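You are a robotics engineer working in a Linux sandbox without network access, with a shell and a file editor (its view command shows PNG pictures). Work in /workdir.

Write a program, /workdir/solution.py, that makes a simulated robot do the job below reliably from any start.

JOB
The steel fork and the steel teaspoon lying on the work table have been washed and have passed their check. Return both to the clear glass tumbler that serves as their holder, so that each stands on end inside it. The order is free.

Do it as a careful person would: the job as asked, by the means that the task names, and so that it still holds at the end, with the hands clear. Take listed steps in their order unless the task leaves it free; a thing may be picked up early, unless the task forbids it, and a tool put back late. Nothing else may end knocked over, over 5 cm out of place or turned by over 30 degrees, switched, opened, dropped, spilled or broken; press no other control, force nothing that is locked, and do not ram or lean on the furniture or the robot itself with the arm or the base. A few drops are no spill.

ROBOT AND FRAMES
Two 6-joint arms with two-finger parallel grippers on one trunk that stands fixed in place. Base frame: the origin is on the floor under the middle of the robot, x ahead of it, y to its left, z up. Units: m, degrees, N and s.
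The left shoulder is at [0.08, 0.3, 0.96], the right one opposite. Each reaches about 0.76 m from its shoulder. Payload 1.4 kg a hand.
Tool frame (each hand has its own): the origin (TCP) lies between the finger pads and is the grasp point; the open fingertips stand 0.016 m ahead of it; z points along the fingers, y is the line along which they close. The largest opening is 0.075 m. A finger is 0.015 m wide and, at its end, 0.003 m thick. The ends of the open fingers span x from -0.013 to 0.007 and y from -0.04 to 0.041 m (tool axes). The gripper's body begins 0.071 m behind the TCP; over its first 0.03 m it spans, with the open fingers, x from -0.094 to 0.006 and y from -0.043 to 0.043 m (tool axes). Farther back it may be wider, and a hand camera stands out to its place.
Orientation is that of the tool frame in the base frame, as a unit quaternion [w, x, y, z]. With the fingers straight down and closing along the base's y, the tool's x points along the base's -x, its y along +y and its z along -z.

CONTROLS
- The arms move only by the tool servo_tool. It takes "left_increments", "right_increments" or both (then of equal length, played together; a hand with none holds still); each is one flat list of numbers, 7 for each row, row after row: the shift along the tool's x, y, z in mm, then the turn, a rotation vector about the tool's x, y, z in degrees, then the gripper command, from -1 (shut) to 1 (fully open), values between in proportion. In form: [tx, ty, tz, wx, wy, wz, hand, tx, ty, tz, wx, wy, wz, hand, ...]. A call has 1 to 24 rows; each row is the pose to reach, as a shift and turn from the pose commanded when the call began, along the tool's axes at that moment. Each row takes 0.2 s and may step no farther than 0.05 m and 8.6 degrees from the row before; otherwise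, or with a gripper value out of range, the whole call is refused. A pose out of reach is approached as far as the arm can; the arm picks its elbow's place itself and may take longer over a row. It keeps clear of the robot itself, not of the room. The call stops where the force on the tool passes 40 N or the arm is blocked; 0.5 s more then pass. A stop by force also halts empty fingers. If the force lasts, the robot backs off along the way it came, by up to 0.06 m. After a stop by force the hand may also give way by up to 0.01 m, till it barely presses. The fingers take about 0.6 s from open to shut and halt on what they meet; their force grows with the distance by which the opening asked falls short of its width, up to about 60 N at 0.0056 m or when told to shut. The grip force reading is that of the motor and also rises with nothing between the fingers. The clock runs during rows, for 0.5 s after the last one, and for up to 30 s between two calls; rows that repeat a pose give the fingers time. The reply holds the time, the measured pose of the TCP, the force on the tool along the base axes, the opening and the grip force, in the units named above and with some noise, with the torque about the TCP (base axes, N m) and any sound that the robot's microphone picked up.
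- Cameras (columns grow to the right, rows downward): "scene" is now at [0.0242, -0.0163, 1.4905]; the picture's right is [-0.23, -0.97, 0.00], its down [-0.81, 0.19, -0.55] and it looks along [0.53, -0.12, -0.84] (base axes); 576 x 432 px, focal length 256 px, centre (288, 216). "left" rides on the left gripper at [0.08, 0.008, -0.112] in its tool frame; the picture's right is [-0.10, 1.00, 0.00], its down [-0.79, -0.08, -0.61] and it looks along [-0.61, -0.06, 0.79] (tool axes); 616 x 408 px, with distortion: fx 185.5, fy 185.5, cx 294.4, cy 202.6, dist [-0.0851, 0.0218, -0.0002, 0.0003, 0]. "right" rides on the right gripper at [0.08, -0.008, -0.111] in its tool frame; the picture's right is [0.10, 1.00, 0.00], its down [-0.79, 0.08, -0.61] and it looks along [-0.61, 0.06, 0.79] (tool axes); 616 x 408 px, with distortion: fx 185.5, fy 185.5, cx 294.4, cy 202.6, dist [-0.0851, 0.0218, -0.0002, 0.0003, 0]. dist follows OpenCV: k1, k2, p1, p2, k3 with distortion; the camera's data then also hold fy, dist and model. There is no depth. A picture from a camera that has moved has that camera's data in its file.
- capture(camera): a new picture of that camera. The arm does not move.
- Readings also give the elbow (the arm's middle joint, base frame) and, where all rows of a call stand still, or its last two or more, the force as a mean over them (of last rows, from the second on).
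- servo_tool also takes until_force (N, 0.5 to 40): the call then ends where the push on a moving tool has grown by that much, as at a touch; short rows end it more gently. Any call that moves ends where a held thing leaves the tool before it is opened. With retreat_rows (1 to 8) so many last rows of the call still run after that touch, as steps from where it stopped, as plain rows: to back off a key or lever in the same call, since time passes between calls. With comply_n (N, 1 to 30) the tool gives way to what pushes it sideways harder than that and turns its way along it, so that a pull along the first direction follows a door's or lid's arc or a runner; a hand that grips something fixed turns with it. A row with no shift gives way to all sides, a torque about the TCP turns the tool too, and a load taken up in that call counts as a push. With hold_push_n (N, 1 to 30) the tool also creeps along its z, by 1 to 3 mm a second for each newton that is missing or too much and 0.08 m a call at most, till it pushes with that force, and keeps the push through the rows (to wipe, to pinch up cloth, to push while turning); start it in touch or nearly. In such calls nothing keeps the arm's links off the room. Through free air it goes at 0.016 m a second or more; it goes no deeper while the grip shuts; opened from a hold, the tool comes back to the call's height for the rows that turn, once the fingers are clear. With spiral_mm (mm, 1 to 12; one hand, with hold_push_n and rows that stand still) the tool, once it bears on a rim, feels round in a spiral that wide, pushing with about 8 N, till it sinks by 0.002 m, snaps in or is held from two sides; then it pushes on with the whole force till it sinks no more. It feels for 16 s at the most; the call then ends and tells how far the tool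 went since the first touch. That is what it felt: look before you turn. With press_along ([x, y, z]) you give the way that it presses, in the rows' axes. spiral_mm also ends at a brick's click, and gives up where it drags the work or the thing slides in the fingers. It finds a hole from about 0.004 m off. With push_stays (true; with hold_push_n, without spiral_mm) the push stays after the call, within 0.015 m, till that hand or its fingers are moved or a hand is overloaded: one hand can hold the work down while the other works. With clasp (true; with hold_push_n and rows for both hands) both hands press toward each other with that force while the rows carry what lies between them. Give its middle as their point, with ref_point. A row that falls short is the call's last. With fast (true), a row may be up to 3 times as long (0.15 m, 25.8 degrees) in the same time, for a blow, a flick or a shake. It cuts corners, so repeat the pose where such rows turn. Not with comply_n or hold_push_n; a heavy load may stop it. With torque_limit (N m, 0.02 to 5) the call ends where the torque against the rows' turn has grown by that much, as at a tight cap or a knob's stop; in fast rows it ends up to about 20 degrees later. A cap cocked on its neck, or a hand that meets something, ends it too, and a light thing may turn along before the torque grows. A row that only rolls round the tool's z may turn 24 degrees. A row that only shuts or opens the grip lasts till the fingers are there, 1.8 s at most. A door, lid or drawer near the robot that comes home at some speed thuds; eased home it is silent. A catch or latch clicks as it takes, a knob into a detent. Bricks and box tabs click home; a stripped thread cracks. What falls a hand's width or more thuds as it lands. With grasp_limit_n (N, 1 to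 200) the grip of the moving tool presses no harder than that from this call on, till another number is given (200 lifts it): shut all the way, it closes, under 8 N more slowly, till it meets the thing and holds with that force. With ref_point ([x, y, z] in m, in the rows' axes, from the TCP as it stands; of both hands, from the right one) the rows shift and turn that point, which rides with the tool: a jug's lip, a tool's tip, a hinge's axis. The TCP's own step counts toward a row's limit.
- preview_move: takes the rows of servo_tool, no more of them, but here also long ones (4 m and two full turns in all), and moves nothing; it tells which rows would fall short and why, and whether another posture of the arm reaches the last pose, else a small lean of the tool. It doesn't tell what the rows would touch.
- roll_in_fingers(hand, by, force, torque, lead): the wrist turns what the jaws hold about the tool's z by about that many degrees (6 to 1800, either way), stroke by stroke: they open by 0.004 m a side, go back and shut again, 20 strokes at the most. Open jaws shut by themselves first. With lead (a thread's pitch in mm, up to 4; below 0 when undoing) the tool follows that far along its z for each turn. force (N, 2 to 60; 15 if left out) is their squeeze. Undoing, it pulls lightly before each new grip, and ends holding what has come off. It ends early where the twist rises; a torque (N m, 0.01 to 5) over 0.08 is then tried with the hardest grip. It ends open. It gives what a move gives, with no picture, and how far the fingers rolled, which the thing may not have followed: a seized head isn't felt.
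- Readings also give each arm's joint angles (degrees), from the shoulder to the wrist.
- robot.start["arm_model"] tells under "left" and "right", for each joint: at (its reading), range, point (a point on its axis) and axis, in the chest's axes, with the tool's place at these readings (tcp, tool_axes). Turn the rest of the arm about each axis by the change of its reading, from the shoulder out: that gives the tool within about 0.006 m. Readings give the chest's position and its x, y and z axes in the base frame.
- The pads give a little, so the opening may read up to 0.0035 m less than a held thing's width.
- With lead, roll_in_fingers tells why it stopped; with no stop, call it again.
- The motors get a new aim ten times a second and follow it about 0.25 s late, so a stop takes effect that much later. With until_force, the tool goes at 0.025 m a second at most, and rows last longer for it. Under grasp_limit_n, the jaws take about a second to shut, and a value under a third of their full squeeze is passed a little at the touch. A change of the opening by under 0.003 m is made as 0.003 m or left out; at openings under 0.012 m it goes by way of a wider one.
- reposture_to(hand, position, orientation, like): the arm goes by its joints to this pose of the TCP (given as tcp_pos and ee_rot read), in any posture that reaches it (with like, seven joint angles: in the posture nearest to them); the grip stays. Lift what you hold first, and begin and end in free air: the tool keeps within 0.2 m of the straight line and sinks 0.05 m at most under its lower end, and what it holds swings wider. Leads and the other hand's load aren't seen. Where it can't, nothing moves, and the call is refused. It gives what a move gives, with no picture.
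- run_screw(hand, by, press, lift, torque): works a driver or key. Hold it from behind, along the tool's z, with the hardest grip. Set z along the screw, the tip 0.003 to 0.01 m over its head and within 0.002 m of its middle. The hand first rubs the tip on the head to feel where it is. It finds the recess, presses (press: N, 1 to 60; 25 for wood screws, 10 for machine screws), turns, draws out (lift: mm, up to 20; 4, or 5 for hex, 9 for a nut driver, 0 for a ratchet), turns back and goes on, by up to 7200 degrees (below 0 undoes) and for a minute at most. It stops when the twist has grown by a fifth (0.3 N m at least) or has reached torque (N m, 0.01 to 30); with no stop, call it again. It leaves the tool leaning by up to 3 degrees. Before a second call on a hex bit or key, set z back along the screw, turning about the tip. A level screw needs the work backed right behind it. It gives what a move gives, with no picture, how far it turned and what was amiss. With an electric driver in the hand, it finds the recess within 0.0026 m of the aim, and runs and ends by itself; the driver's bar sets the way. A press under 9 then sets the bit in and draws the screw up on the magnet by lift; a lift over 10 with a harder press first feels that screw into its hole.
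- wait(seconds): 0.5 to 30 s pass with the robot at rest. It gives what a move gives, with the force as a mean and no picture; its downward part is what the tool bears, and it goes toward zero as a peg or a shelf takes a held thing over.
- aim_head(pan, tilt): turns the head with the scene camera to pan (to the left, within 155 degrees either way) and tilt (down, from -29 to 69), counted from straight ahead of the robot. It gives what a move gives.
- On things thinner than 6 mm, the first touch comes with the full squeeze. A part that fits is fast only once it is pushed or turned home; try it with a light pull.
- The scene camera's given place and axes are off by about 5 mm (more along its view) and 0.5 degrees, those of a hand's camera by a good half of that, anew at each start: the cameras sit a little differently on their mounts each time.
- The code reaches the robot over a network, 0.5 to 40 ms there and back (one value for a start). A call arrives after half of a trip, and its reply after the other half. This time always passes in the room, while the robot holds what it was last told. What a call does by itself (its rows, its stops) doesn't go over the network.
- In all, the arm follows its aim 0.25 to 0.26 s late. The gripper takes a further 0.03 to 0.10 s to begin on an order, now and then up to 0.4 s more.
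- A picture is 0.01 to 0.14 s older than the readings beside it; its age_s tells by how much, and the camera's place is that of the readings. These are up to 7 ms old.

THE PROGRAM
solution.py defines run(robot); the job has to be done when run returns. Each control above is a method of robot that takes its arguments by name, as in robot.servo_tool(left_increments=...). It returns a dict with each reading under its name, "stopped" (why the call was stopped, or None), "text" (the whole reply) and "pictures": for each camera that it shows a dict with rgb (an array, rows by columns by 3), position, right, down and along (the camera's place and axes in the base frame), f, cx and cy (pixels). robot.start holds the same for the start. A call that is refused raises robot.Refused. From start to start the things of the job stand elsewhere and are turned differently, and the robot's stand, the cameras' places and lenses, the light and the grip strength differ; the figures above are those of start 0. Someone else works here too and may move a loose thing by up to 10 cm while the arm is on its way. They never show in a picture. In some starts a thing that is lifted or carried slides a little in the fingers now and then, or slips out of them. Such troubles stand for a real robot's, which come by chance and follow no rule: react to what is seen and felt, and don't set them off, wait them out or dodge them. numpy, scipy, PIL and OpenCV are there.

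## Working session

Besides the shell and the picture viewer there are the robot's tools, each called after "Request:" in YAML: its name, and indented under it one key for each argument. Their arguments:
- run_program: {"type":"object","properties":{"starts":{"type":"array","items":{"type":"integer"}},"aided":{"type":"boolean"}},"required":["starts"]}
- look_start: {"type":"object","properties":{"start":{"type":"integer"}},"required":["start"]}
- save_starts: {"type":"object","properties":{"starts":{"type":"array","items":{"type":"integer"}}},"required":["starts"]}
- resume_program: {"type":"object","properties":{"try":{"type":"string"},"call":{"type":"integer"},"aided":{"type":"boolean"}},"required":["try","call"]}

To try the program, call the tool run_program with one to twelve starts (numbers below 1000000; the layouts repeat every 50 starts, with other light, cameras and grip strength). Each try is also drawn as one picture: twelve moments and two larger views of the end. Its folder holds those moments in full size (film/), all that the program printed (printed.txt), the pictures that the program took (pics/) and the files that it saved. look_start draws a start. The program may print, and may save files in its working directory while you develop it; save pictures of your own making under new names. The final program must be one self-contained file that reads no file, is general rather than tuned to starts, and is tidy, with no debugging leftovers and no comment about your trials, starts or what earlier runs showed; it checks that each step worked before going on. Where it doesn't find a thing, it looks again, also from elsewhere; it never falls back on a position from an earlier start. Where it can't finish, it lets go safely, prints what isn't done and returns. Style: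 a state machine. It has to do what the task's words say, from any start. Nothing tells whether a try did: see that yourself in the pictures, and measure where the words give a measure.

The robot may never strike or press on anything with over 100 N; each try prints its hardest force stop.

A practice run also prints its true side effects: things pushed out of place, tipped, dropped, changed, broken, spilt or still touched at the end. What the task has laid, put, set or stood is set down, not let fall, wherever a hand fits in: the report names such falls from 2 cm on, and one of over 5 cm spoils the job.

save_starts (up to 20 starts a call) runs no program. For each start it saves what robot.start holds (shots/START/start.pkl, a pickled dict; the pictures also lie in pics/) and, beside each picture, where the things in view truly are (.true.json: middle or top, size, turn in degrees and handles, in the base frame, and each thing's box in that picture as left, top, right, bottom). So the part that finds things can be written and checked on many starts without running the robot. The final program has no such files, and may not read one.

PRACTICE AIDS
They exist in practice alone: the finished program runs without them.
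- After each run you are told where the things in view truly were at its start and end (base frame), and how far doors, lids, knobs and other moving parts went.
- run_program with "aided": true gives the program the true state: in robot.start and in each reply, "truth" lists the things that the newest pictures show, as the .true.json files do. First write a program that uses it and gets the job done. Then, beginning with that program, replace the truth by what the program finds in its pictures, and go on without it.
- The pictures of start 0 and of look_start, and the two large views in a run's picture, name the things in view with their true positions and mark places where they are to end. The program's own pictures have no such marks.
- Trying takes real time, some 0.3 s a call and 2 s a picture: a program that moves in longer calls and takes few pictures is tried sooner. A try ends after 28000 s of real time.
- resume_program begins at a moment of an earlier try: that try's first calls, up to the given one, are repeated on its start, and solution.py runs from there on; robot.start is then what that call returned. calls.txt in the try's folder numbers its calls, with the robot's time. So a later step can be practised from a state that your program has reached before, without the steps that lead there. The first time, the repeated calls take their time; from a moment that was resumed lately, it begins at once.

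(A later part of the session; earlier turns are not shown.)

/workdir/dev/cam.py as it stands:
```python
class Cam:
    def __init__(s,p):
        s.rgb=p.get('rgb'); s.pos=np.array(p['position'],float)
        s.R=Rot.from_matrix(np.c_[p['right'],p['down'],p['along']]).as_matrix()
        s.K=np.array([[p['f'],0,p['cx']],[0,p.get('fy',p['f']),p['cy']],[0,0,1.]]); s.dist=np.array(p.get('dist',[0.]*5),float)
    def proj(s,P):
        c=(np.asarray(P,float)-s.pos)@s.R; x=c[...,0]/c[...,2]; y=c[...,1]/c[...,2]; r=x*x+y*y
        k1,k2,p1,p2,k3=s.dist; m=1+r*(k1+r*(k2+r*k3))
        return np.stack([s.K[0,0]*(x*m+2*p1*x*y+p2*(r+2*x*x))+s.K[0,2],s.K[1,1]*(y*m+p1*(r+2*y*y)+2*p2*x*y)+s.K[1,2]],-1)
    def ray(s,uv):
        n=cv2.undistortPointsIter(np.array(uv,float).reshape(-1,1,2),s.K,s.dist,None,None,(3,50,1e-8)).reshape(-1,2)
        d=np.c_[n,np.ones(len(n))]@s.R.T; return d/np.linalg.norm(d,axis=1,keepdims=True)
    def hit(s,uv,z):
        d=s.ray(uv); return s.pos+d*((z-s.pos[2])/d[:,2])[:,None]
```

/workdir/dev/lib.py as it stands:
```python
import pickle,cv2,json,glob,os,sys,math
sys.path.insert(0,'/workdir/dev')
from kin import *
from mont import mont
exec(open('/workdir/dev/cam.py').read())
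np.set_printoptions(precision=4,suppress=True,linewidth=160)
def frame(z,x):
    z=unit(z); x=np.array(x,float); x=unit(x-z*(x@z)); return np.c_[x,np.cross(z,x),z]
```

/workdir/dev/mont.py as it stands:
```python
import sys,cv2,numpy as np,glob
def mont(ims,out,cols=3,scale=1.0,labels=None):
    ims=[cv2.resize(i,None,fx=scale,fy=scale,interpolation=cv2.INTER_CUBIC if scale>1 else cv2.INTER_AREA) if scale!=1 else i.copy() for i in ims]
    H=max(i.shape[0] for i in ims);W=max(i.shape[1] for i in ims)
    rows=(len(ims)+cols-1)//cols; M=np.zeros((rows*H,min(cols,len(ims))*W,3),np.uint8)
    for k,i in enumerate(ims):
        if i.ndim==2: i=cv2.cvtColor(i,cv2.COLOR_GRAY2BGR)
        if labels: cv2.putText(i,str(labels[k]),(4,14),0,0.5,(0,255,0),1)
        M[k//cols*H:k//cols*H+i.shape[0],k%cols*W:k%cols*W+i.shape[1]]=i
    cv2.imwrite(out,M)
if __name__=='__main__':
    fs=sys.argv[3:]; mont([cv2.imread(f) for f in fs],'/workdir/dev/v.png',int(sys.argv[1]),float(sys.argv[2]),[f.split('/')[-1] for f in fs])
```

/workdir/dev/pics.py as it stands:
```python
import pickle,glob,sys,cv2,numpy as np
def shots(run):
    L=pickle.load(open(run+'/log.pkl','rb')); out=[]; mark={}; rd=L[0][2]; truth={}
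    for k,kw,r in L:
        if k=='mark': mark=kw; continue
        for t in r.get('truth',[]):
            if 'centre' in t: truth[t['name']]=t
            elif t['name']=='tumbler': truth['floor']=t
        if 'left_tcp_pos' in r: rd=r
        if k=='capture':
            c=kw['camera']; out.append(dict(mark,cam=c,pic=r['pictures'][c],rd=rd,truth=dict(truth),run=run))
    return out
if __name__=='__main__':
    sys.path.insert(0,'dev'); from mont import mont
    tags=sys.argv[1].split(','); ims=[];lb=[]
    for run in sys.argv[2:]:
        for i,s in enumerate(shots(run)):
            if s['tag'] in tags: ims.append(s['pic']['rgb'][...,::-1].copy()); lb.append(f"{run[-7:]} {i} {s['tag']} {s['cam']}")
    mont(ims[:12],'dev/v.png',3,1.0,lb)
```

View /workdir/dev/v.png

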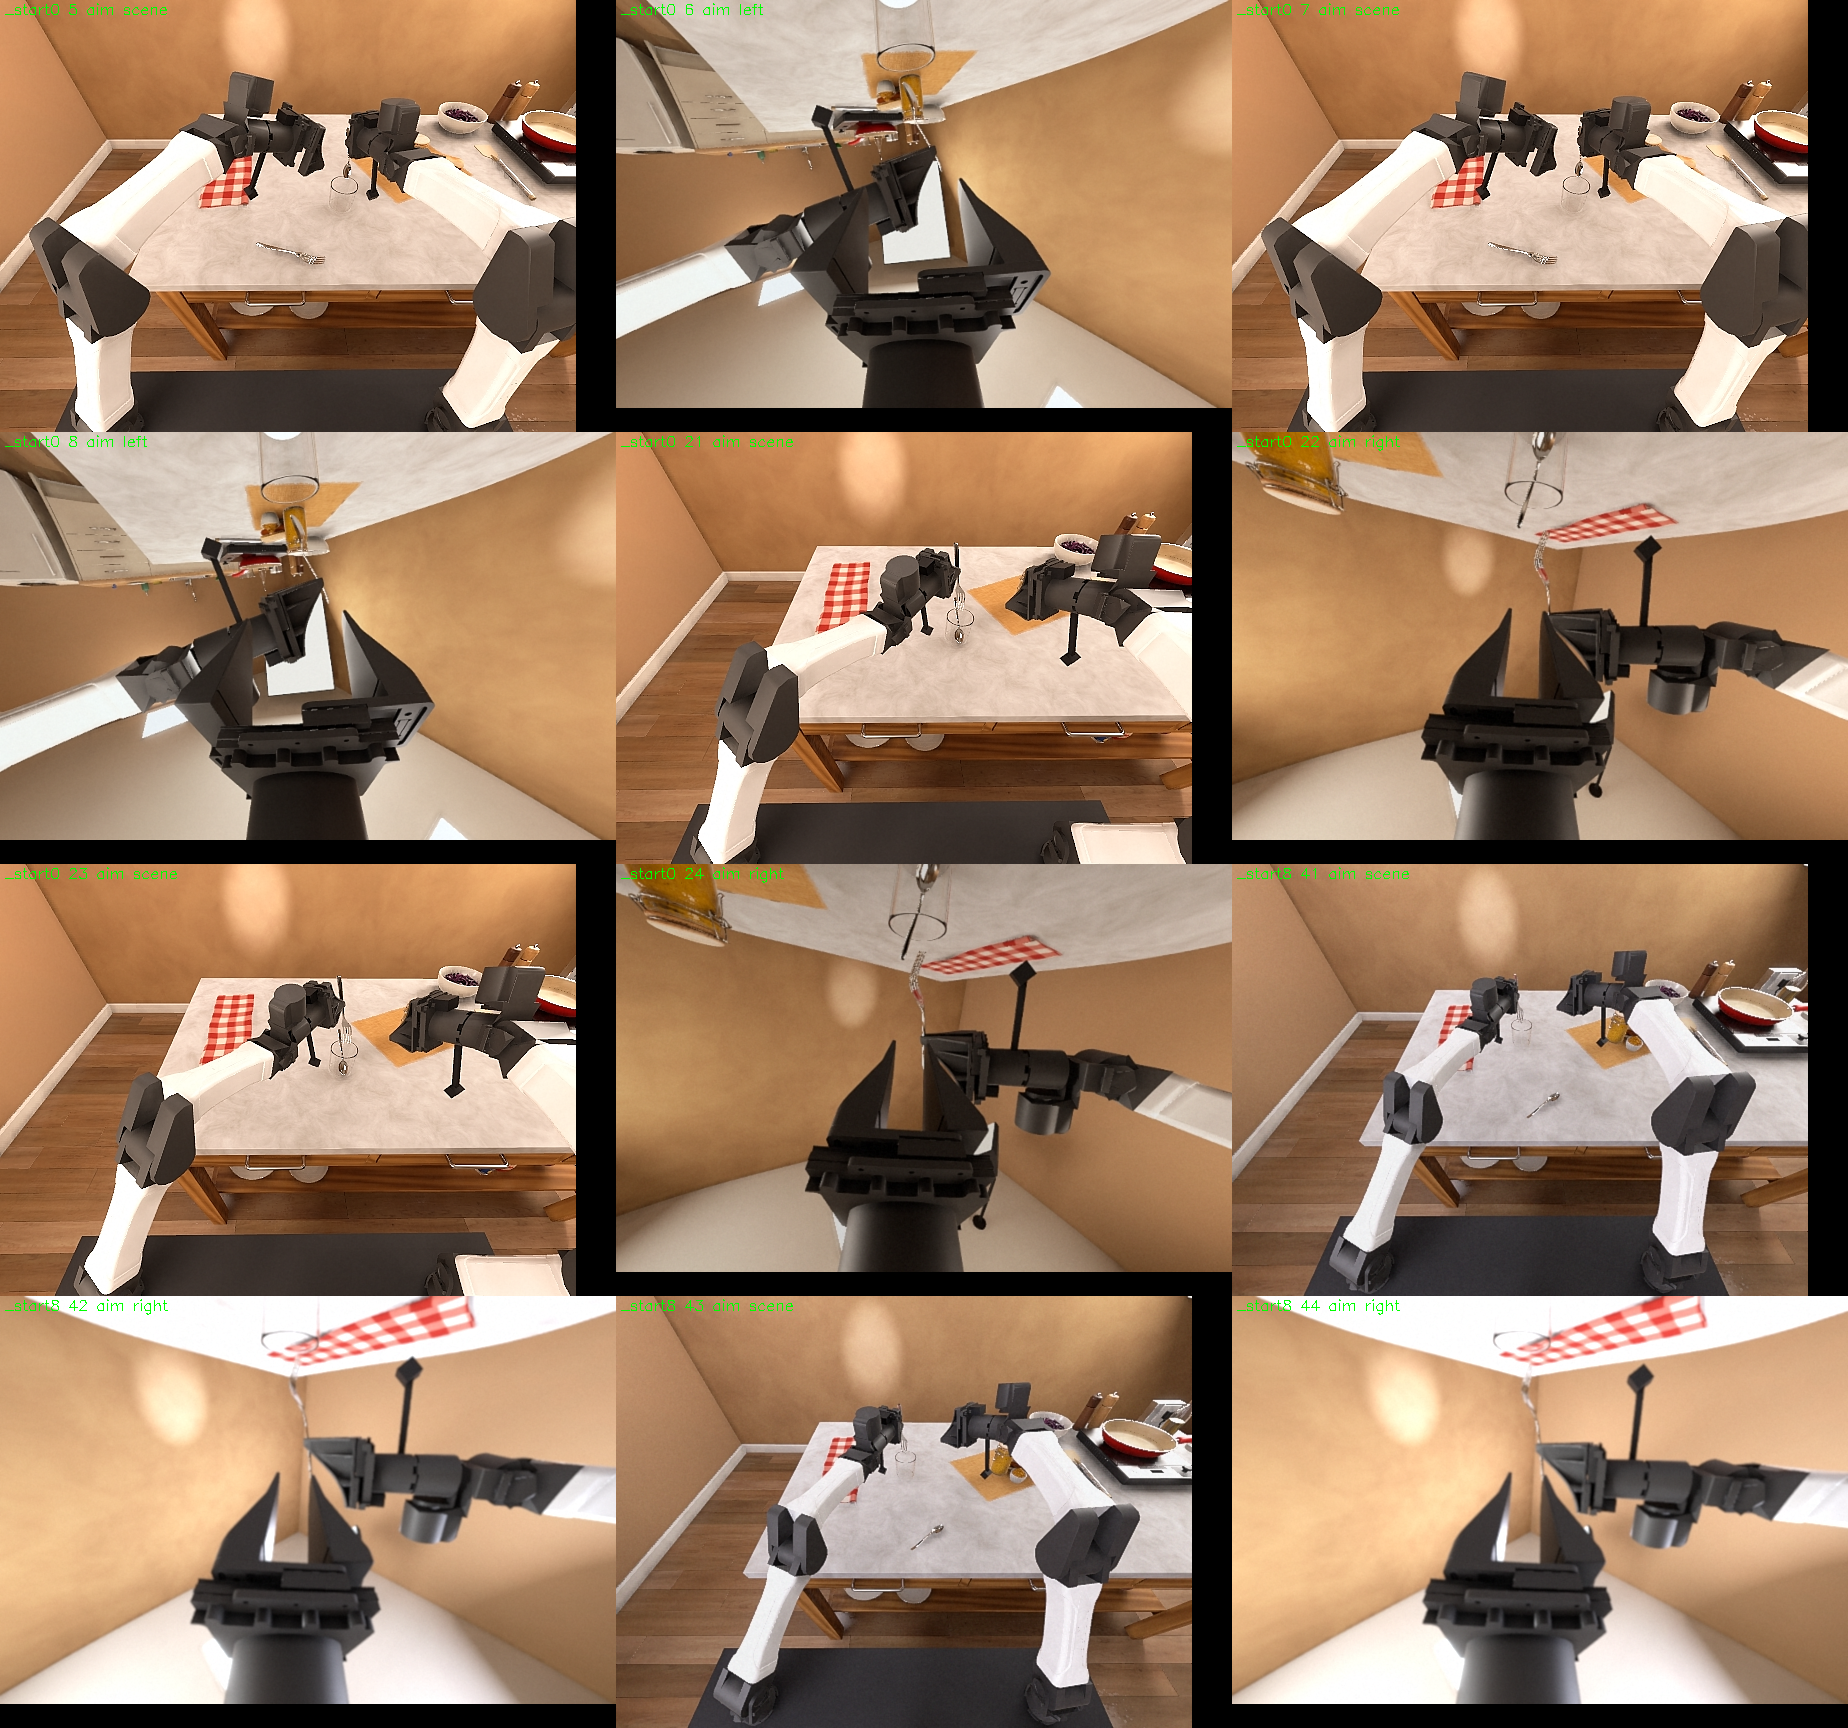

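```bash
cd /workdir && cat > dev/slide.py <<'E'
import pickle,sys,numpy as np
from scipy.spatial.transform import Rotation as Ro
np.set_printoptions(precision=0,suppress=True,linewidth=220)
for run in sys.argv[1:]:
    L=pickle.load(open(run+'/log.pkl','rb')); n=0; row=[]
    for k,kw,r in L:
        if k in('mark','start'): continue
        n+=1
        if k!='servo_tool': continue
        h='left' if 'left_increments' in kw else 'right'
        w,x,y,z=r[h+'_ee_rot']; R=Ro.from_quat([x,y,z,w]).as_matrix(); p=np.array(r[h+'_tcp_pos'])
        if kw[h+'_increments'][6]==-1 and r[h+'_width']>0.0005:
            ts=[t for t in r['truth'] if t['name'] in('fork','teaspoon') and 'centre' in t]
            if not ts: continue
            t=min(ts,key=lambda t:np.linalg.norm(t['centre']-p)); c=R.T@(t['centre']-p)*1000; d=R.T@(np.array(t['centre'])-t['handles'][0]); d/=np.linalg.norm(d)
            row.append(f"{c} p{np.degrees(np.arcsin(d[2])):.0f} y{np.degrees(np.arcsin(d[1])):.0f} w{r[h+'_width']*1000:.1f}")
        elif row and r[h+'_width']>0.012:
            print(n,t['name'][0],' | '.join(row[:2]+row[2:][::2][:4])); row=[]
E
python3 dev/slide.py runs/010_start8 runs/009_start0 runs/009_start8 runs/009_start18
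```

```text
20 f [-11.   3.  13.] p1 y1 w6.5 | [-11.   3.  14.] p2 y-1 w6.5 | [-5.  1. 10.] p4 y0 w6.5 | [-5.  3. 10.] p4 y1 w6.5 | [-4.  3.  9.] p2 y0 w6.5
37 f [-12.   3.  10.] p3 y1 w7.3 | [-12.   4.  10.] p3 y1 w7.3 | [-12.   4.  10.] p4 y-1 w7.3 | [-12.   4.  10.] p2 y2 w7.3 | [-11.   4.  10.] p4 y2 w7.3 | [-12.   3.  10.] p2 y-1 w7.3
54 f [-10.   2.  10.] p3 y-0 w7.3 | [-10.   2.  10.] p4 y-1 w7.3 | [-10.   3.  10.] p4 y-1 w7.3 | [-10.   4.  10.] p4 y-0 w7.3 | [-9.  4.  9.] p4 y1 w7.3 | [-10.   4.   9.] p2 y2 w7.3
65 f [-11.   3.   9.] p2 y1 w7.0 | [-12.   2.  11.] p4 y0 w7.0
83 f [-12.   3.   9.] p3 y-1 w7.0 | [-12.   2.  10.] p4 y-1 w7.0 | [-11.   4.  10.] p4 y-0 w7.0 | [-12.   4.  10.] p4 y-0 w7.0 | [-11.   4.  10.] p2 y-0 w7.0 | [-11.   4.   9.] p2 y2 w7.0
100 f [-11.   2.   9.] p3 y-1 w7.3 | [-11.   2.  10.] p4 y-0 w7.3 | [-11.   4.  11.] p4 y2 w7.3 | [-11.   4.  10.] p4 y2 w7.3 | [-11.   5.  10.] p4 y2 w7.3 | [-11.   4.   9.] p2 y1 w7.3
111 f [-11.   3.   9.] p3 y-0 w7.0 | [-11.   3.  10.] p4 y-0 w7.0
128 f [-11.   3.   9.] p3 y1 w7.0 | [-10.   3.  10.] p4 y1 w7.0 | [-10.   3.  10.] p4 y-2 w7.0 | [-10.   4.  10.] p4 y2 w7.0 | [-10.   4.  10.] p4 y-0 w7.0 | [-10.   3.  10.] p3 y-0 w7.0
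138 f [-10.   3.   9.] p3 y-0 w7.3
155 f [-12.   3.  10.] p2 y1 w7.0 | [-12.   3.  10.] p3 y1 w7.0 | [-12.   4.  10.] p2 y1 w7.0 | [-11.   3.  10.] p3 y-0 w7.0 | [-11.   4.  10.] p2 y2 w7.0 | [-11.   4.   9.] p2 y1 w7.0
172 f [-10.   2.  10.] p3 y-0 w7.0 | [-10.   3.  11.] p4 y2 w7.0 | [-10.   4.  10.] p4 y2 w7.0 | [-10.   4.  10.] p4 y2 w7.0 | [-10.   4.  10.] p4 y0 w7.0 | [-10.   4.   9.] p2 y0 w7.0
189 f [-10.   2.   9.] p3 y1 w7.0 | [-11.   2.  10.] p4 y-0 w7.0 | [-10.   4.  10.] p4 y1 w7.0 | [-10.   4.  10.] p4 y2 w7.0 | [-10.   3.  10.] p4 y-0 w7.0 | [-10.   4.   9.] p2 y-0 w7.0
205 f [-11.   3.  10.] p3 y-0 w7.0 | [-11.   2.  10.] p4 y-1 w7.0 | [-11.   4.  10.] p4 y-0 w7.0 | [-11.   3.  10.] p4 y0 w7.0 | [-11.   4.  11.] p4 y2 w7.0
222 f [-11.   3.   9.] p3 y2 w7.0 | [-11.   2.  10.] p2 y-0 w7.0 | [-11.   4.  10.] p4 y-0 w7.0 | [-10.   4.  10.] p4 y2 w7.0 | [-10.   4.  10.] p4 y0 w7.0 | [-11.   4.  10.] p2 y2 w7.0
239 f [-11.   2.  10.] p3 y-0 w7.3 | [-11.   2.  11.] p4 y0 w7.3 | [-11.   3.  10.] p4 y-1 w7.3 | [-10.   4.  10.] p4 y1 w7.3 | [-11.   4.  11.] p4 y-0 w7.3 | [-10.   4.   9.] p2 y2 w7.3
256 f [-12.   4.  10.] p3 y2 w7.0 | [-12.   3.  10.] p4 y-0 w7.0 | [-12.   4.  10.] p4 y2 w7.0 | [-12.   4.  10.] p4 y1 w7.0 | [-12.   4.  10.] p4 y2 w7.0 | [-11.   4.  10.] p2 y1 w7.0
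273 f [-11.   2.  10.] p3 y-1 w7.0 | [-12.   2.  10.] p4 y-0 w7.0 | [-11.   4.  10.] p4 y2 w7.0 | [-11.   4.  10.] p4 y2 w7.0 | [-11.   4.  10.] p4 y-0 w7.0 | [-11.   4.  10.] p2 y1 w7.0
290 f [-13.   3.  10.] p3 y-0 w7.3 | [-13.   3.  11.] p4 y-0 w7.3 | [-13.   4.  10.] p4 y-0 w7.3 | [-12.   4.  11.] p4 y2 w7.3 | [-13.   4.  10.] p2 y-0 w7.3 | [-12.   4.   9.] p2 y-0 w7.3
307 f [-11.   4.  10.] p3 y2 w7.0 | [-12.   3.  10.] p2 y-0 w7.0 | [-11.   4.  10.] p2 y-1 w7.0 | [-12.   4.  11.] p4 y2 w7.0 | [-11.   3.  10.] p4 y-1 w7.0 | [-12.   3.  10.] p2 y-0 w7.0
324 f [-12.   3.  10.] p3 y-0 w7.0 | [-12.   3.  10.] p4 y-0 w7.0 | [-11.   4.  11.] p4 y2 w7.0 | [-11.   3.  10.] p4 y-1 w7.0 | [-11.   3.  10.] p4 y-0 w7.0 | [-11.   4.  10.] p2 y2 w7.0
342 f [-12.   3.   9.] p3 y2 w7.3 | [-13.   2.  11.] p4 y-0 w7.3 | [-12.   4.  10.] p2 y-0 w7.3 | [-11.   4.  11.] p4 y0 w7.3 | [-12.   4.  11.] p4 y0 w7.3 | [-11.   4.  10.] p2 y-1 w7.3
353 f [-11.   3.  10.] p2 y1 w7.0
370 f [-12.   2.   9.] p3 y1 w7.0 | [-12.   2.  10.] p3 y-0 w7.0 | [-11.   4.  10.] p3 y1 w7.0 | [-11.   4.  10.] p2 y2 w7.0 | [-11.   4.   9.] p2 y-1 w7.0 | [-11.   3.   9.] p2 y-1 w7.0
387 f [-11.   3.  10.] p3 y0 w7.5 | [-11.   3.  10.] p3 y-1 w7.5 | [-11.   3.  10.] p4 y-0 w7.5 | [-11.   4.  11.] p6 y-0 w7.5 | [-11.   3.  10.] p4 y-0 w7.5 | [-11.   4.   9.] p2 y0 w7.5
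404 f [-13.   2.  10.] p2 y-1 w7.0 | [-13.   2.  10.] p2 y-0 w7.0 | [-13.   4.  11.] p4 y-0 w7.0 | [-12.   4.  10.] p2 y2 w7.0 | [-13.   4.  10.] p2 y-0 w7.0 | [-13.   4.  10.] p2 y0 w7.0
421 f [-11.   2.   9.] p3 y-1 w7.0 | [-11.   2.  10.] p3 y-1 w7.0 | [-10.   4.  10.] p3 y1 w7.0 | [-11.   4.  10.] p4 y-0 w7.0 | [-11.   4.  10.] p2 y2 w7.0 | [-10.   4.   9.] p2 y1 w7.0
431 f [-12.   3.   9.] p2 y-1 w7.3
448 f [-13.   2.  10.] p3 y-0 w7.0 | [-13.   3.  11.] p4 y-0 w7.0 | [-13.   4.  11.] p4 y1 w7.0 | [-13.   4.  10.] p2 y2 w7.0 | [-13.   4.  10.] p4 y-0 w7.0 | [-13.   3.  10.] p2 y-0 w7.0
458 f [-12.   2.   9.] p3 y-0 w7.0
475 f [-11.   3.   9.] p3 y1 w7.3 | [-12.   2.  10.] p4 y1 w7.3 | [-10.   4.  10.] p4 y-1 w7.3 | [-11.   4.  10.] p4 y0 w7.3 | [-10.   3.  10.] p2 y-1 w7.3 | [-11.   3.   9.] p2 y0 w7.3
19 t [33. -1.  6.] p-6 y2 w6.8 | [32. -1.  6.] p-8 y1 w6.8 | [32.  1.  3.] p-6 y-1 w6.8
35 t [32.  1.  3.] p-10 y-1 w6.8 | [32.  1.  3.] p-9 y2 w6.8 | [33.  1.  3.] p-6 y1 w6.8 | [32. -1.  3.] p-6 y1 w6.8 | [32.  0.  3.] p-9 y2 w6.8
54 f [29. -2.  5.] p-5 y-1 w7.8
69 f [29. -2.  5.] p-5 y-2 w7.8 | [29. -2.  6.] p-5 y-2 w7.8 | [ 12. -10.   0.] p-2 y-2 w7.8
86 f [ 13. -11.   1.] p-1 y-0 w7.8 | [ 16. -15.   0.] p-3 y-1 w7.8 | [ 16. -15.   1.] p-2 y-3 w7.8 | [ 14. -10.   0.] p-2 y-1 w7.8 | [ 13. -12.   0.] p-3 y-2 w7.8 | [ 13. -12.   1.] p-1 y-0 w7.8
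48 t [29.  8. 22.] p14 y15 w1.3 | [27.  9. 24.] p14 y12 w0.8
63 t [29.  8.  9.] p2 y3 w7.0
80 t [28.  8.  4.] p-9 y4 w7.0 | [28.  8.  5.] p-6 y5 w7.0
95 t [ 4.  0. 23.] p41 y-1 w5.7 | [ 4. -1. 23.] p40 y-3 w5.7
116 t [-4.  1.  7.] p-27 y-5 w4.9 | [-1.  5.  1.] p-26 y-5 w5.2 | [  0. -19.  27.] p-28 y-3 w5.2 | [-3.  1. 13.] p-29 y-5 w5.2
132 f [26. -3. 16.] p3 y1 w7.8 | [26. -3. 16.] p3 y1 w7.8
148 f [ 3. -3. 14.] p-18 y3 w6.0 | [ 3. -3. 15.] p-18 y3 w6.0 | [-18.  11.  68.] p-23 y-9 w0.8
168 f [-4.  2. 10.] p-9 y-1 w6.0 | [-4.  4. 11.] p-8 y-1 w6.0 | [0. 2. 8.] p-8 y-2 w6.0 | [0. 2. 8.] p-6 y0 w6.0 | [1. 2. 7.] p-8 y-0 w6.0
185 f [27. -3. 14.] p3 y-0 w7.8 | [27. -3. 15.] p3 y-1 w7.8 | [39.  0. 15.] p-0 y0 w7.8
205 f [40.  2. 15.] p1 y-1 w7.8 | [41.  4. 15.] p-1 y0 w7.8 | [40.  4. 15.] p1 y-1 w7.8 | [40.  4. 14.] p-2 y0 w7.8 | [40.  5. 14.] p0 y1 w7.8 | [36.  4. 14.] p0 y-1 w7.5
21 t [ 1. -4. 17.] p31 y1 w5.3 | [ 2. -4. 18.] p30 y1 w5.3 | [-3. -3. 17.] p27 y-0 w5.3 | [-3. -3. 17.] p30 y-0 w5.3
37 t [27.  2. 24.] p20 y-1 w6.9 | [27.  2. 24.] p20 y1 w6.9
58 t [ 3.  1. 15.] p13 y-1 w5.3 | [ 2.  2. 15.] p12 y1 w5.3 | [ 4.  4. 16.] p12 y-1 w5.3 | [ 4.  4. 15.] p12 y-0 w5.3 | [ 4.  3. 15.] p13 y-0 w5.3
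76 t [28.  1. 23.] p20 y-2 w6.4 | [28.  1. 24.] p20 y-0 w6.4 | [37. -1. 25.] p17 y-4 w6.4
91 t [38. -2. 26.] p18 y-4 w6.4 | [39. -3. 26.] p16 y-3 w6.4 | [38. -3. 26.] p16 y-3 w6.4 | [39. -3. 25.] p17 y-3 w6.4 | [38. -5. 25.] p16 y-3 w6.4
109 f [-3.  1. 10.] p22 y2 w6.2
124 f [-2. -0.  9.] p23 y2 w6.2 | [-2.  0. 10.] p24 y-0 w6.2
143 f [ 2.  2. 19.] p33 y2 w6.2 | [ 2.  2. 19.] p32 y-0 w6.2 | [ 2.  4. 19.] p35 y1 w6.2 | [ 3.  4. 20.] p33 y1 w6.2
160 f [23.  5. 30.] p23 y-0 w7.6 | [23.  4. 31.] p23 y-0 w7.6 | [34.  2. 31.] p22 y-1 w7.6
175 f [35. -4. 31.] p21 y-1 w7.6 | [37. -5. 31.] p21 y-0 w7.6 | [36. -6. 31.] p21 y-0 w7.6 | [34. -6. 31.] p21 y-1 w7.6 | [34. -7. 30.] p21 y-1 w7.6
```

```bash
cd /workdir && cat > dev/data.py <<'E'
import pickle,json,glob,numpy as np
def start_shot(s):
    st=pickle.load(open(f'/workdir/shots/{s}/start.pkl','rb'))
    t=json.load(open(glob.glob(f'/workdir/shots/{s}/pics/*scene.true.json')[0]))
    t=t if isinstance(t,list) else t.get('things',t)
    truth={}
    for x in t:
        if 'centre' in x: truth[x['name']]=x
        elif x['name']=='tumbler': truth['floor']=x
    return dict(tag='start',cam='scene',pic=st['pictures']['scene'],rd=st,truth=truth,run=f'shot{s}')
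E
cat > dev/t9.py <<'E'
import sys; sys.path.insert(0,'dev')
from lib import *
from data import start_shot
ims=[];lb=[]
for s in range(0,48,2):
    d=start_shot(s); c=Cam(d['pic'])
    for n in ('fork','teaspoon'):
        if n not in d['truth']: continue
        u=c.proj(d['truth'][n]['centre']); im=cv2.getRectSubPix(c.rgb[...,::-1].copy(),(90,66),tuple(map(float,u)))
        ims.append(im); lb.append(s)
mont(ims,'dev/v.png',8,2.6,lb)
E
python3 dev/t9.py; cp dev/v.png dev/v1.png; python3 dev/pics.py hover runs/009_start0 runs/009_start18
```

```text
(no output)
```

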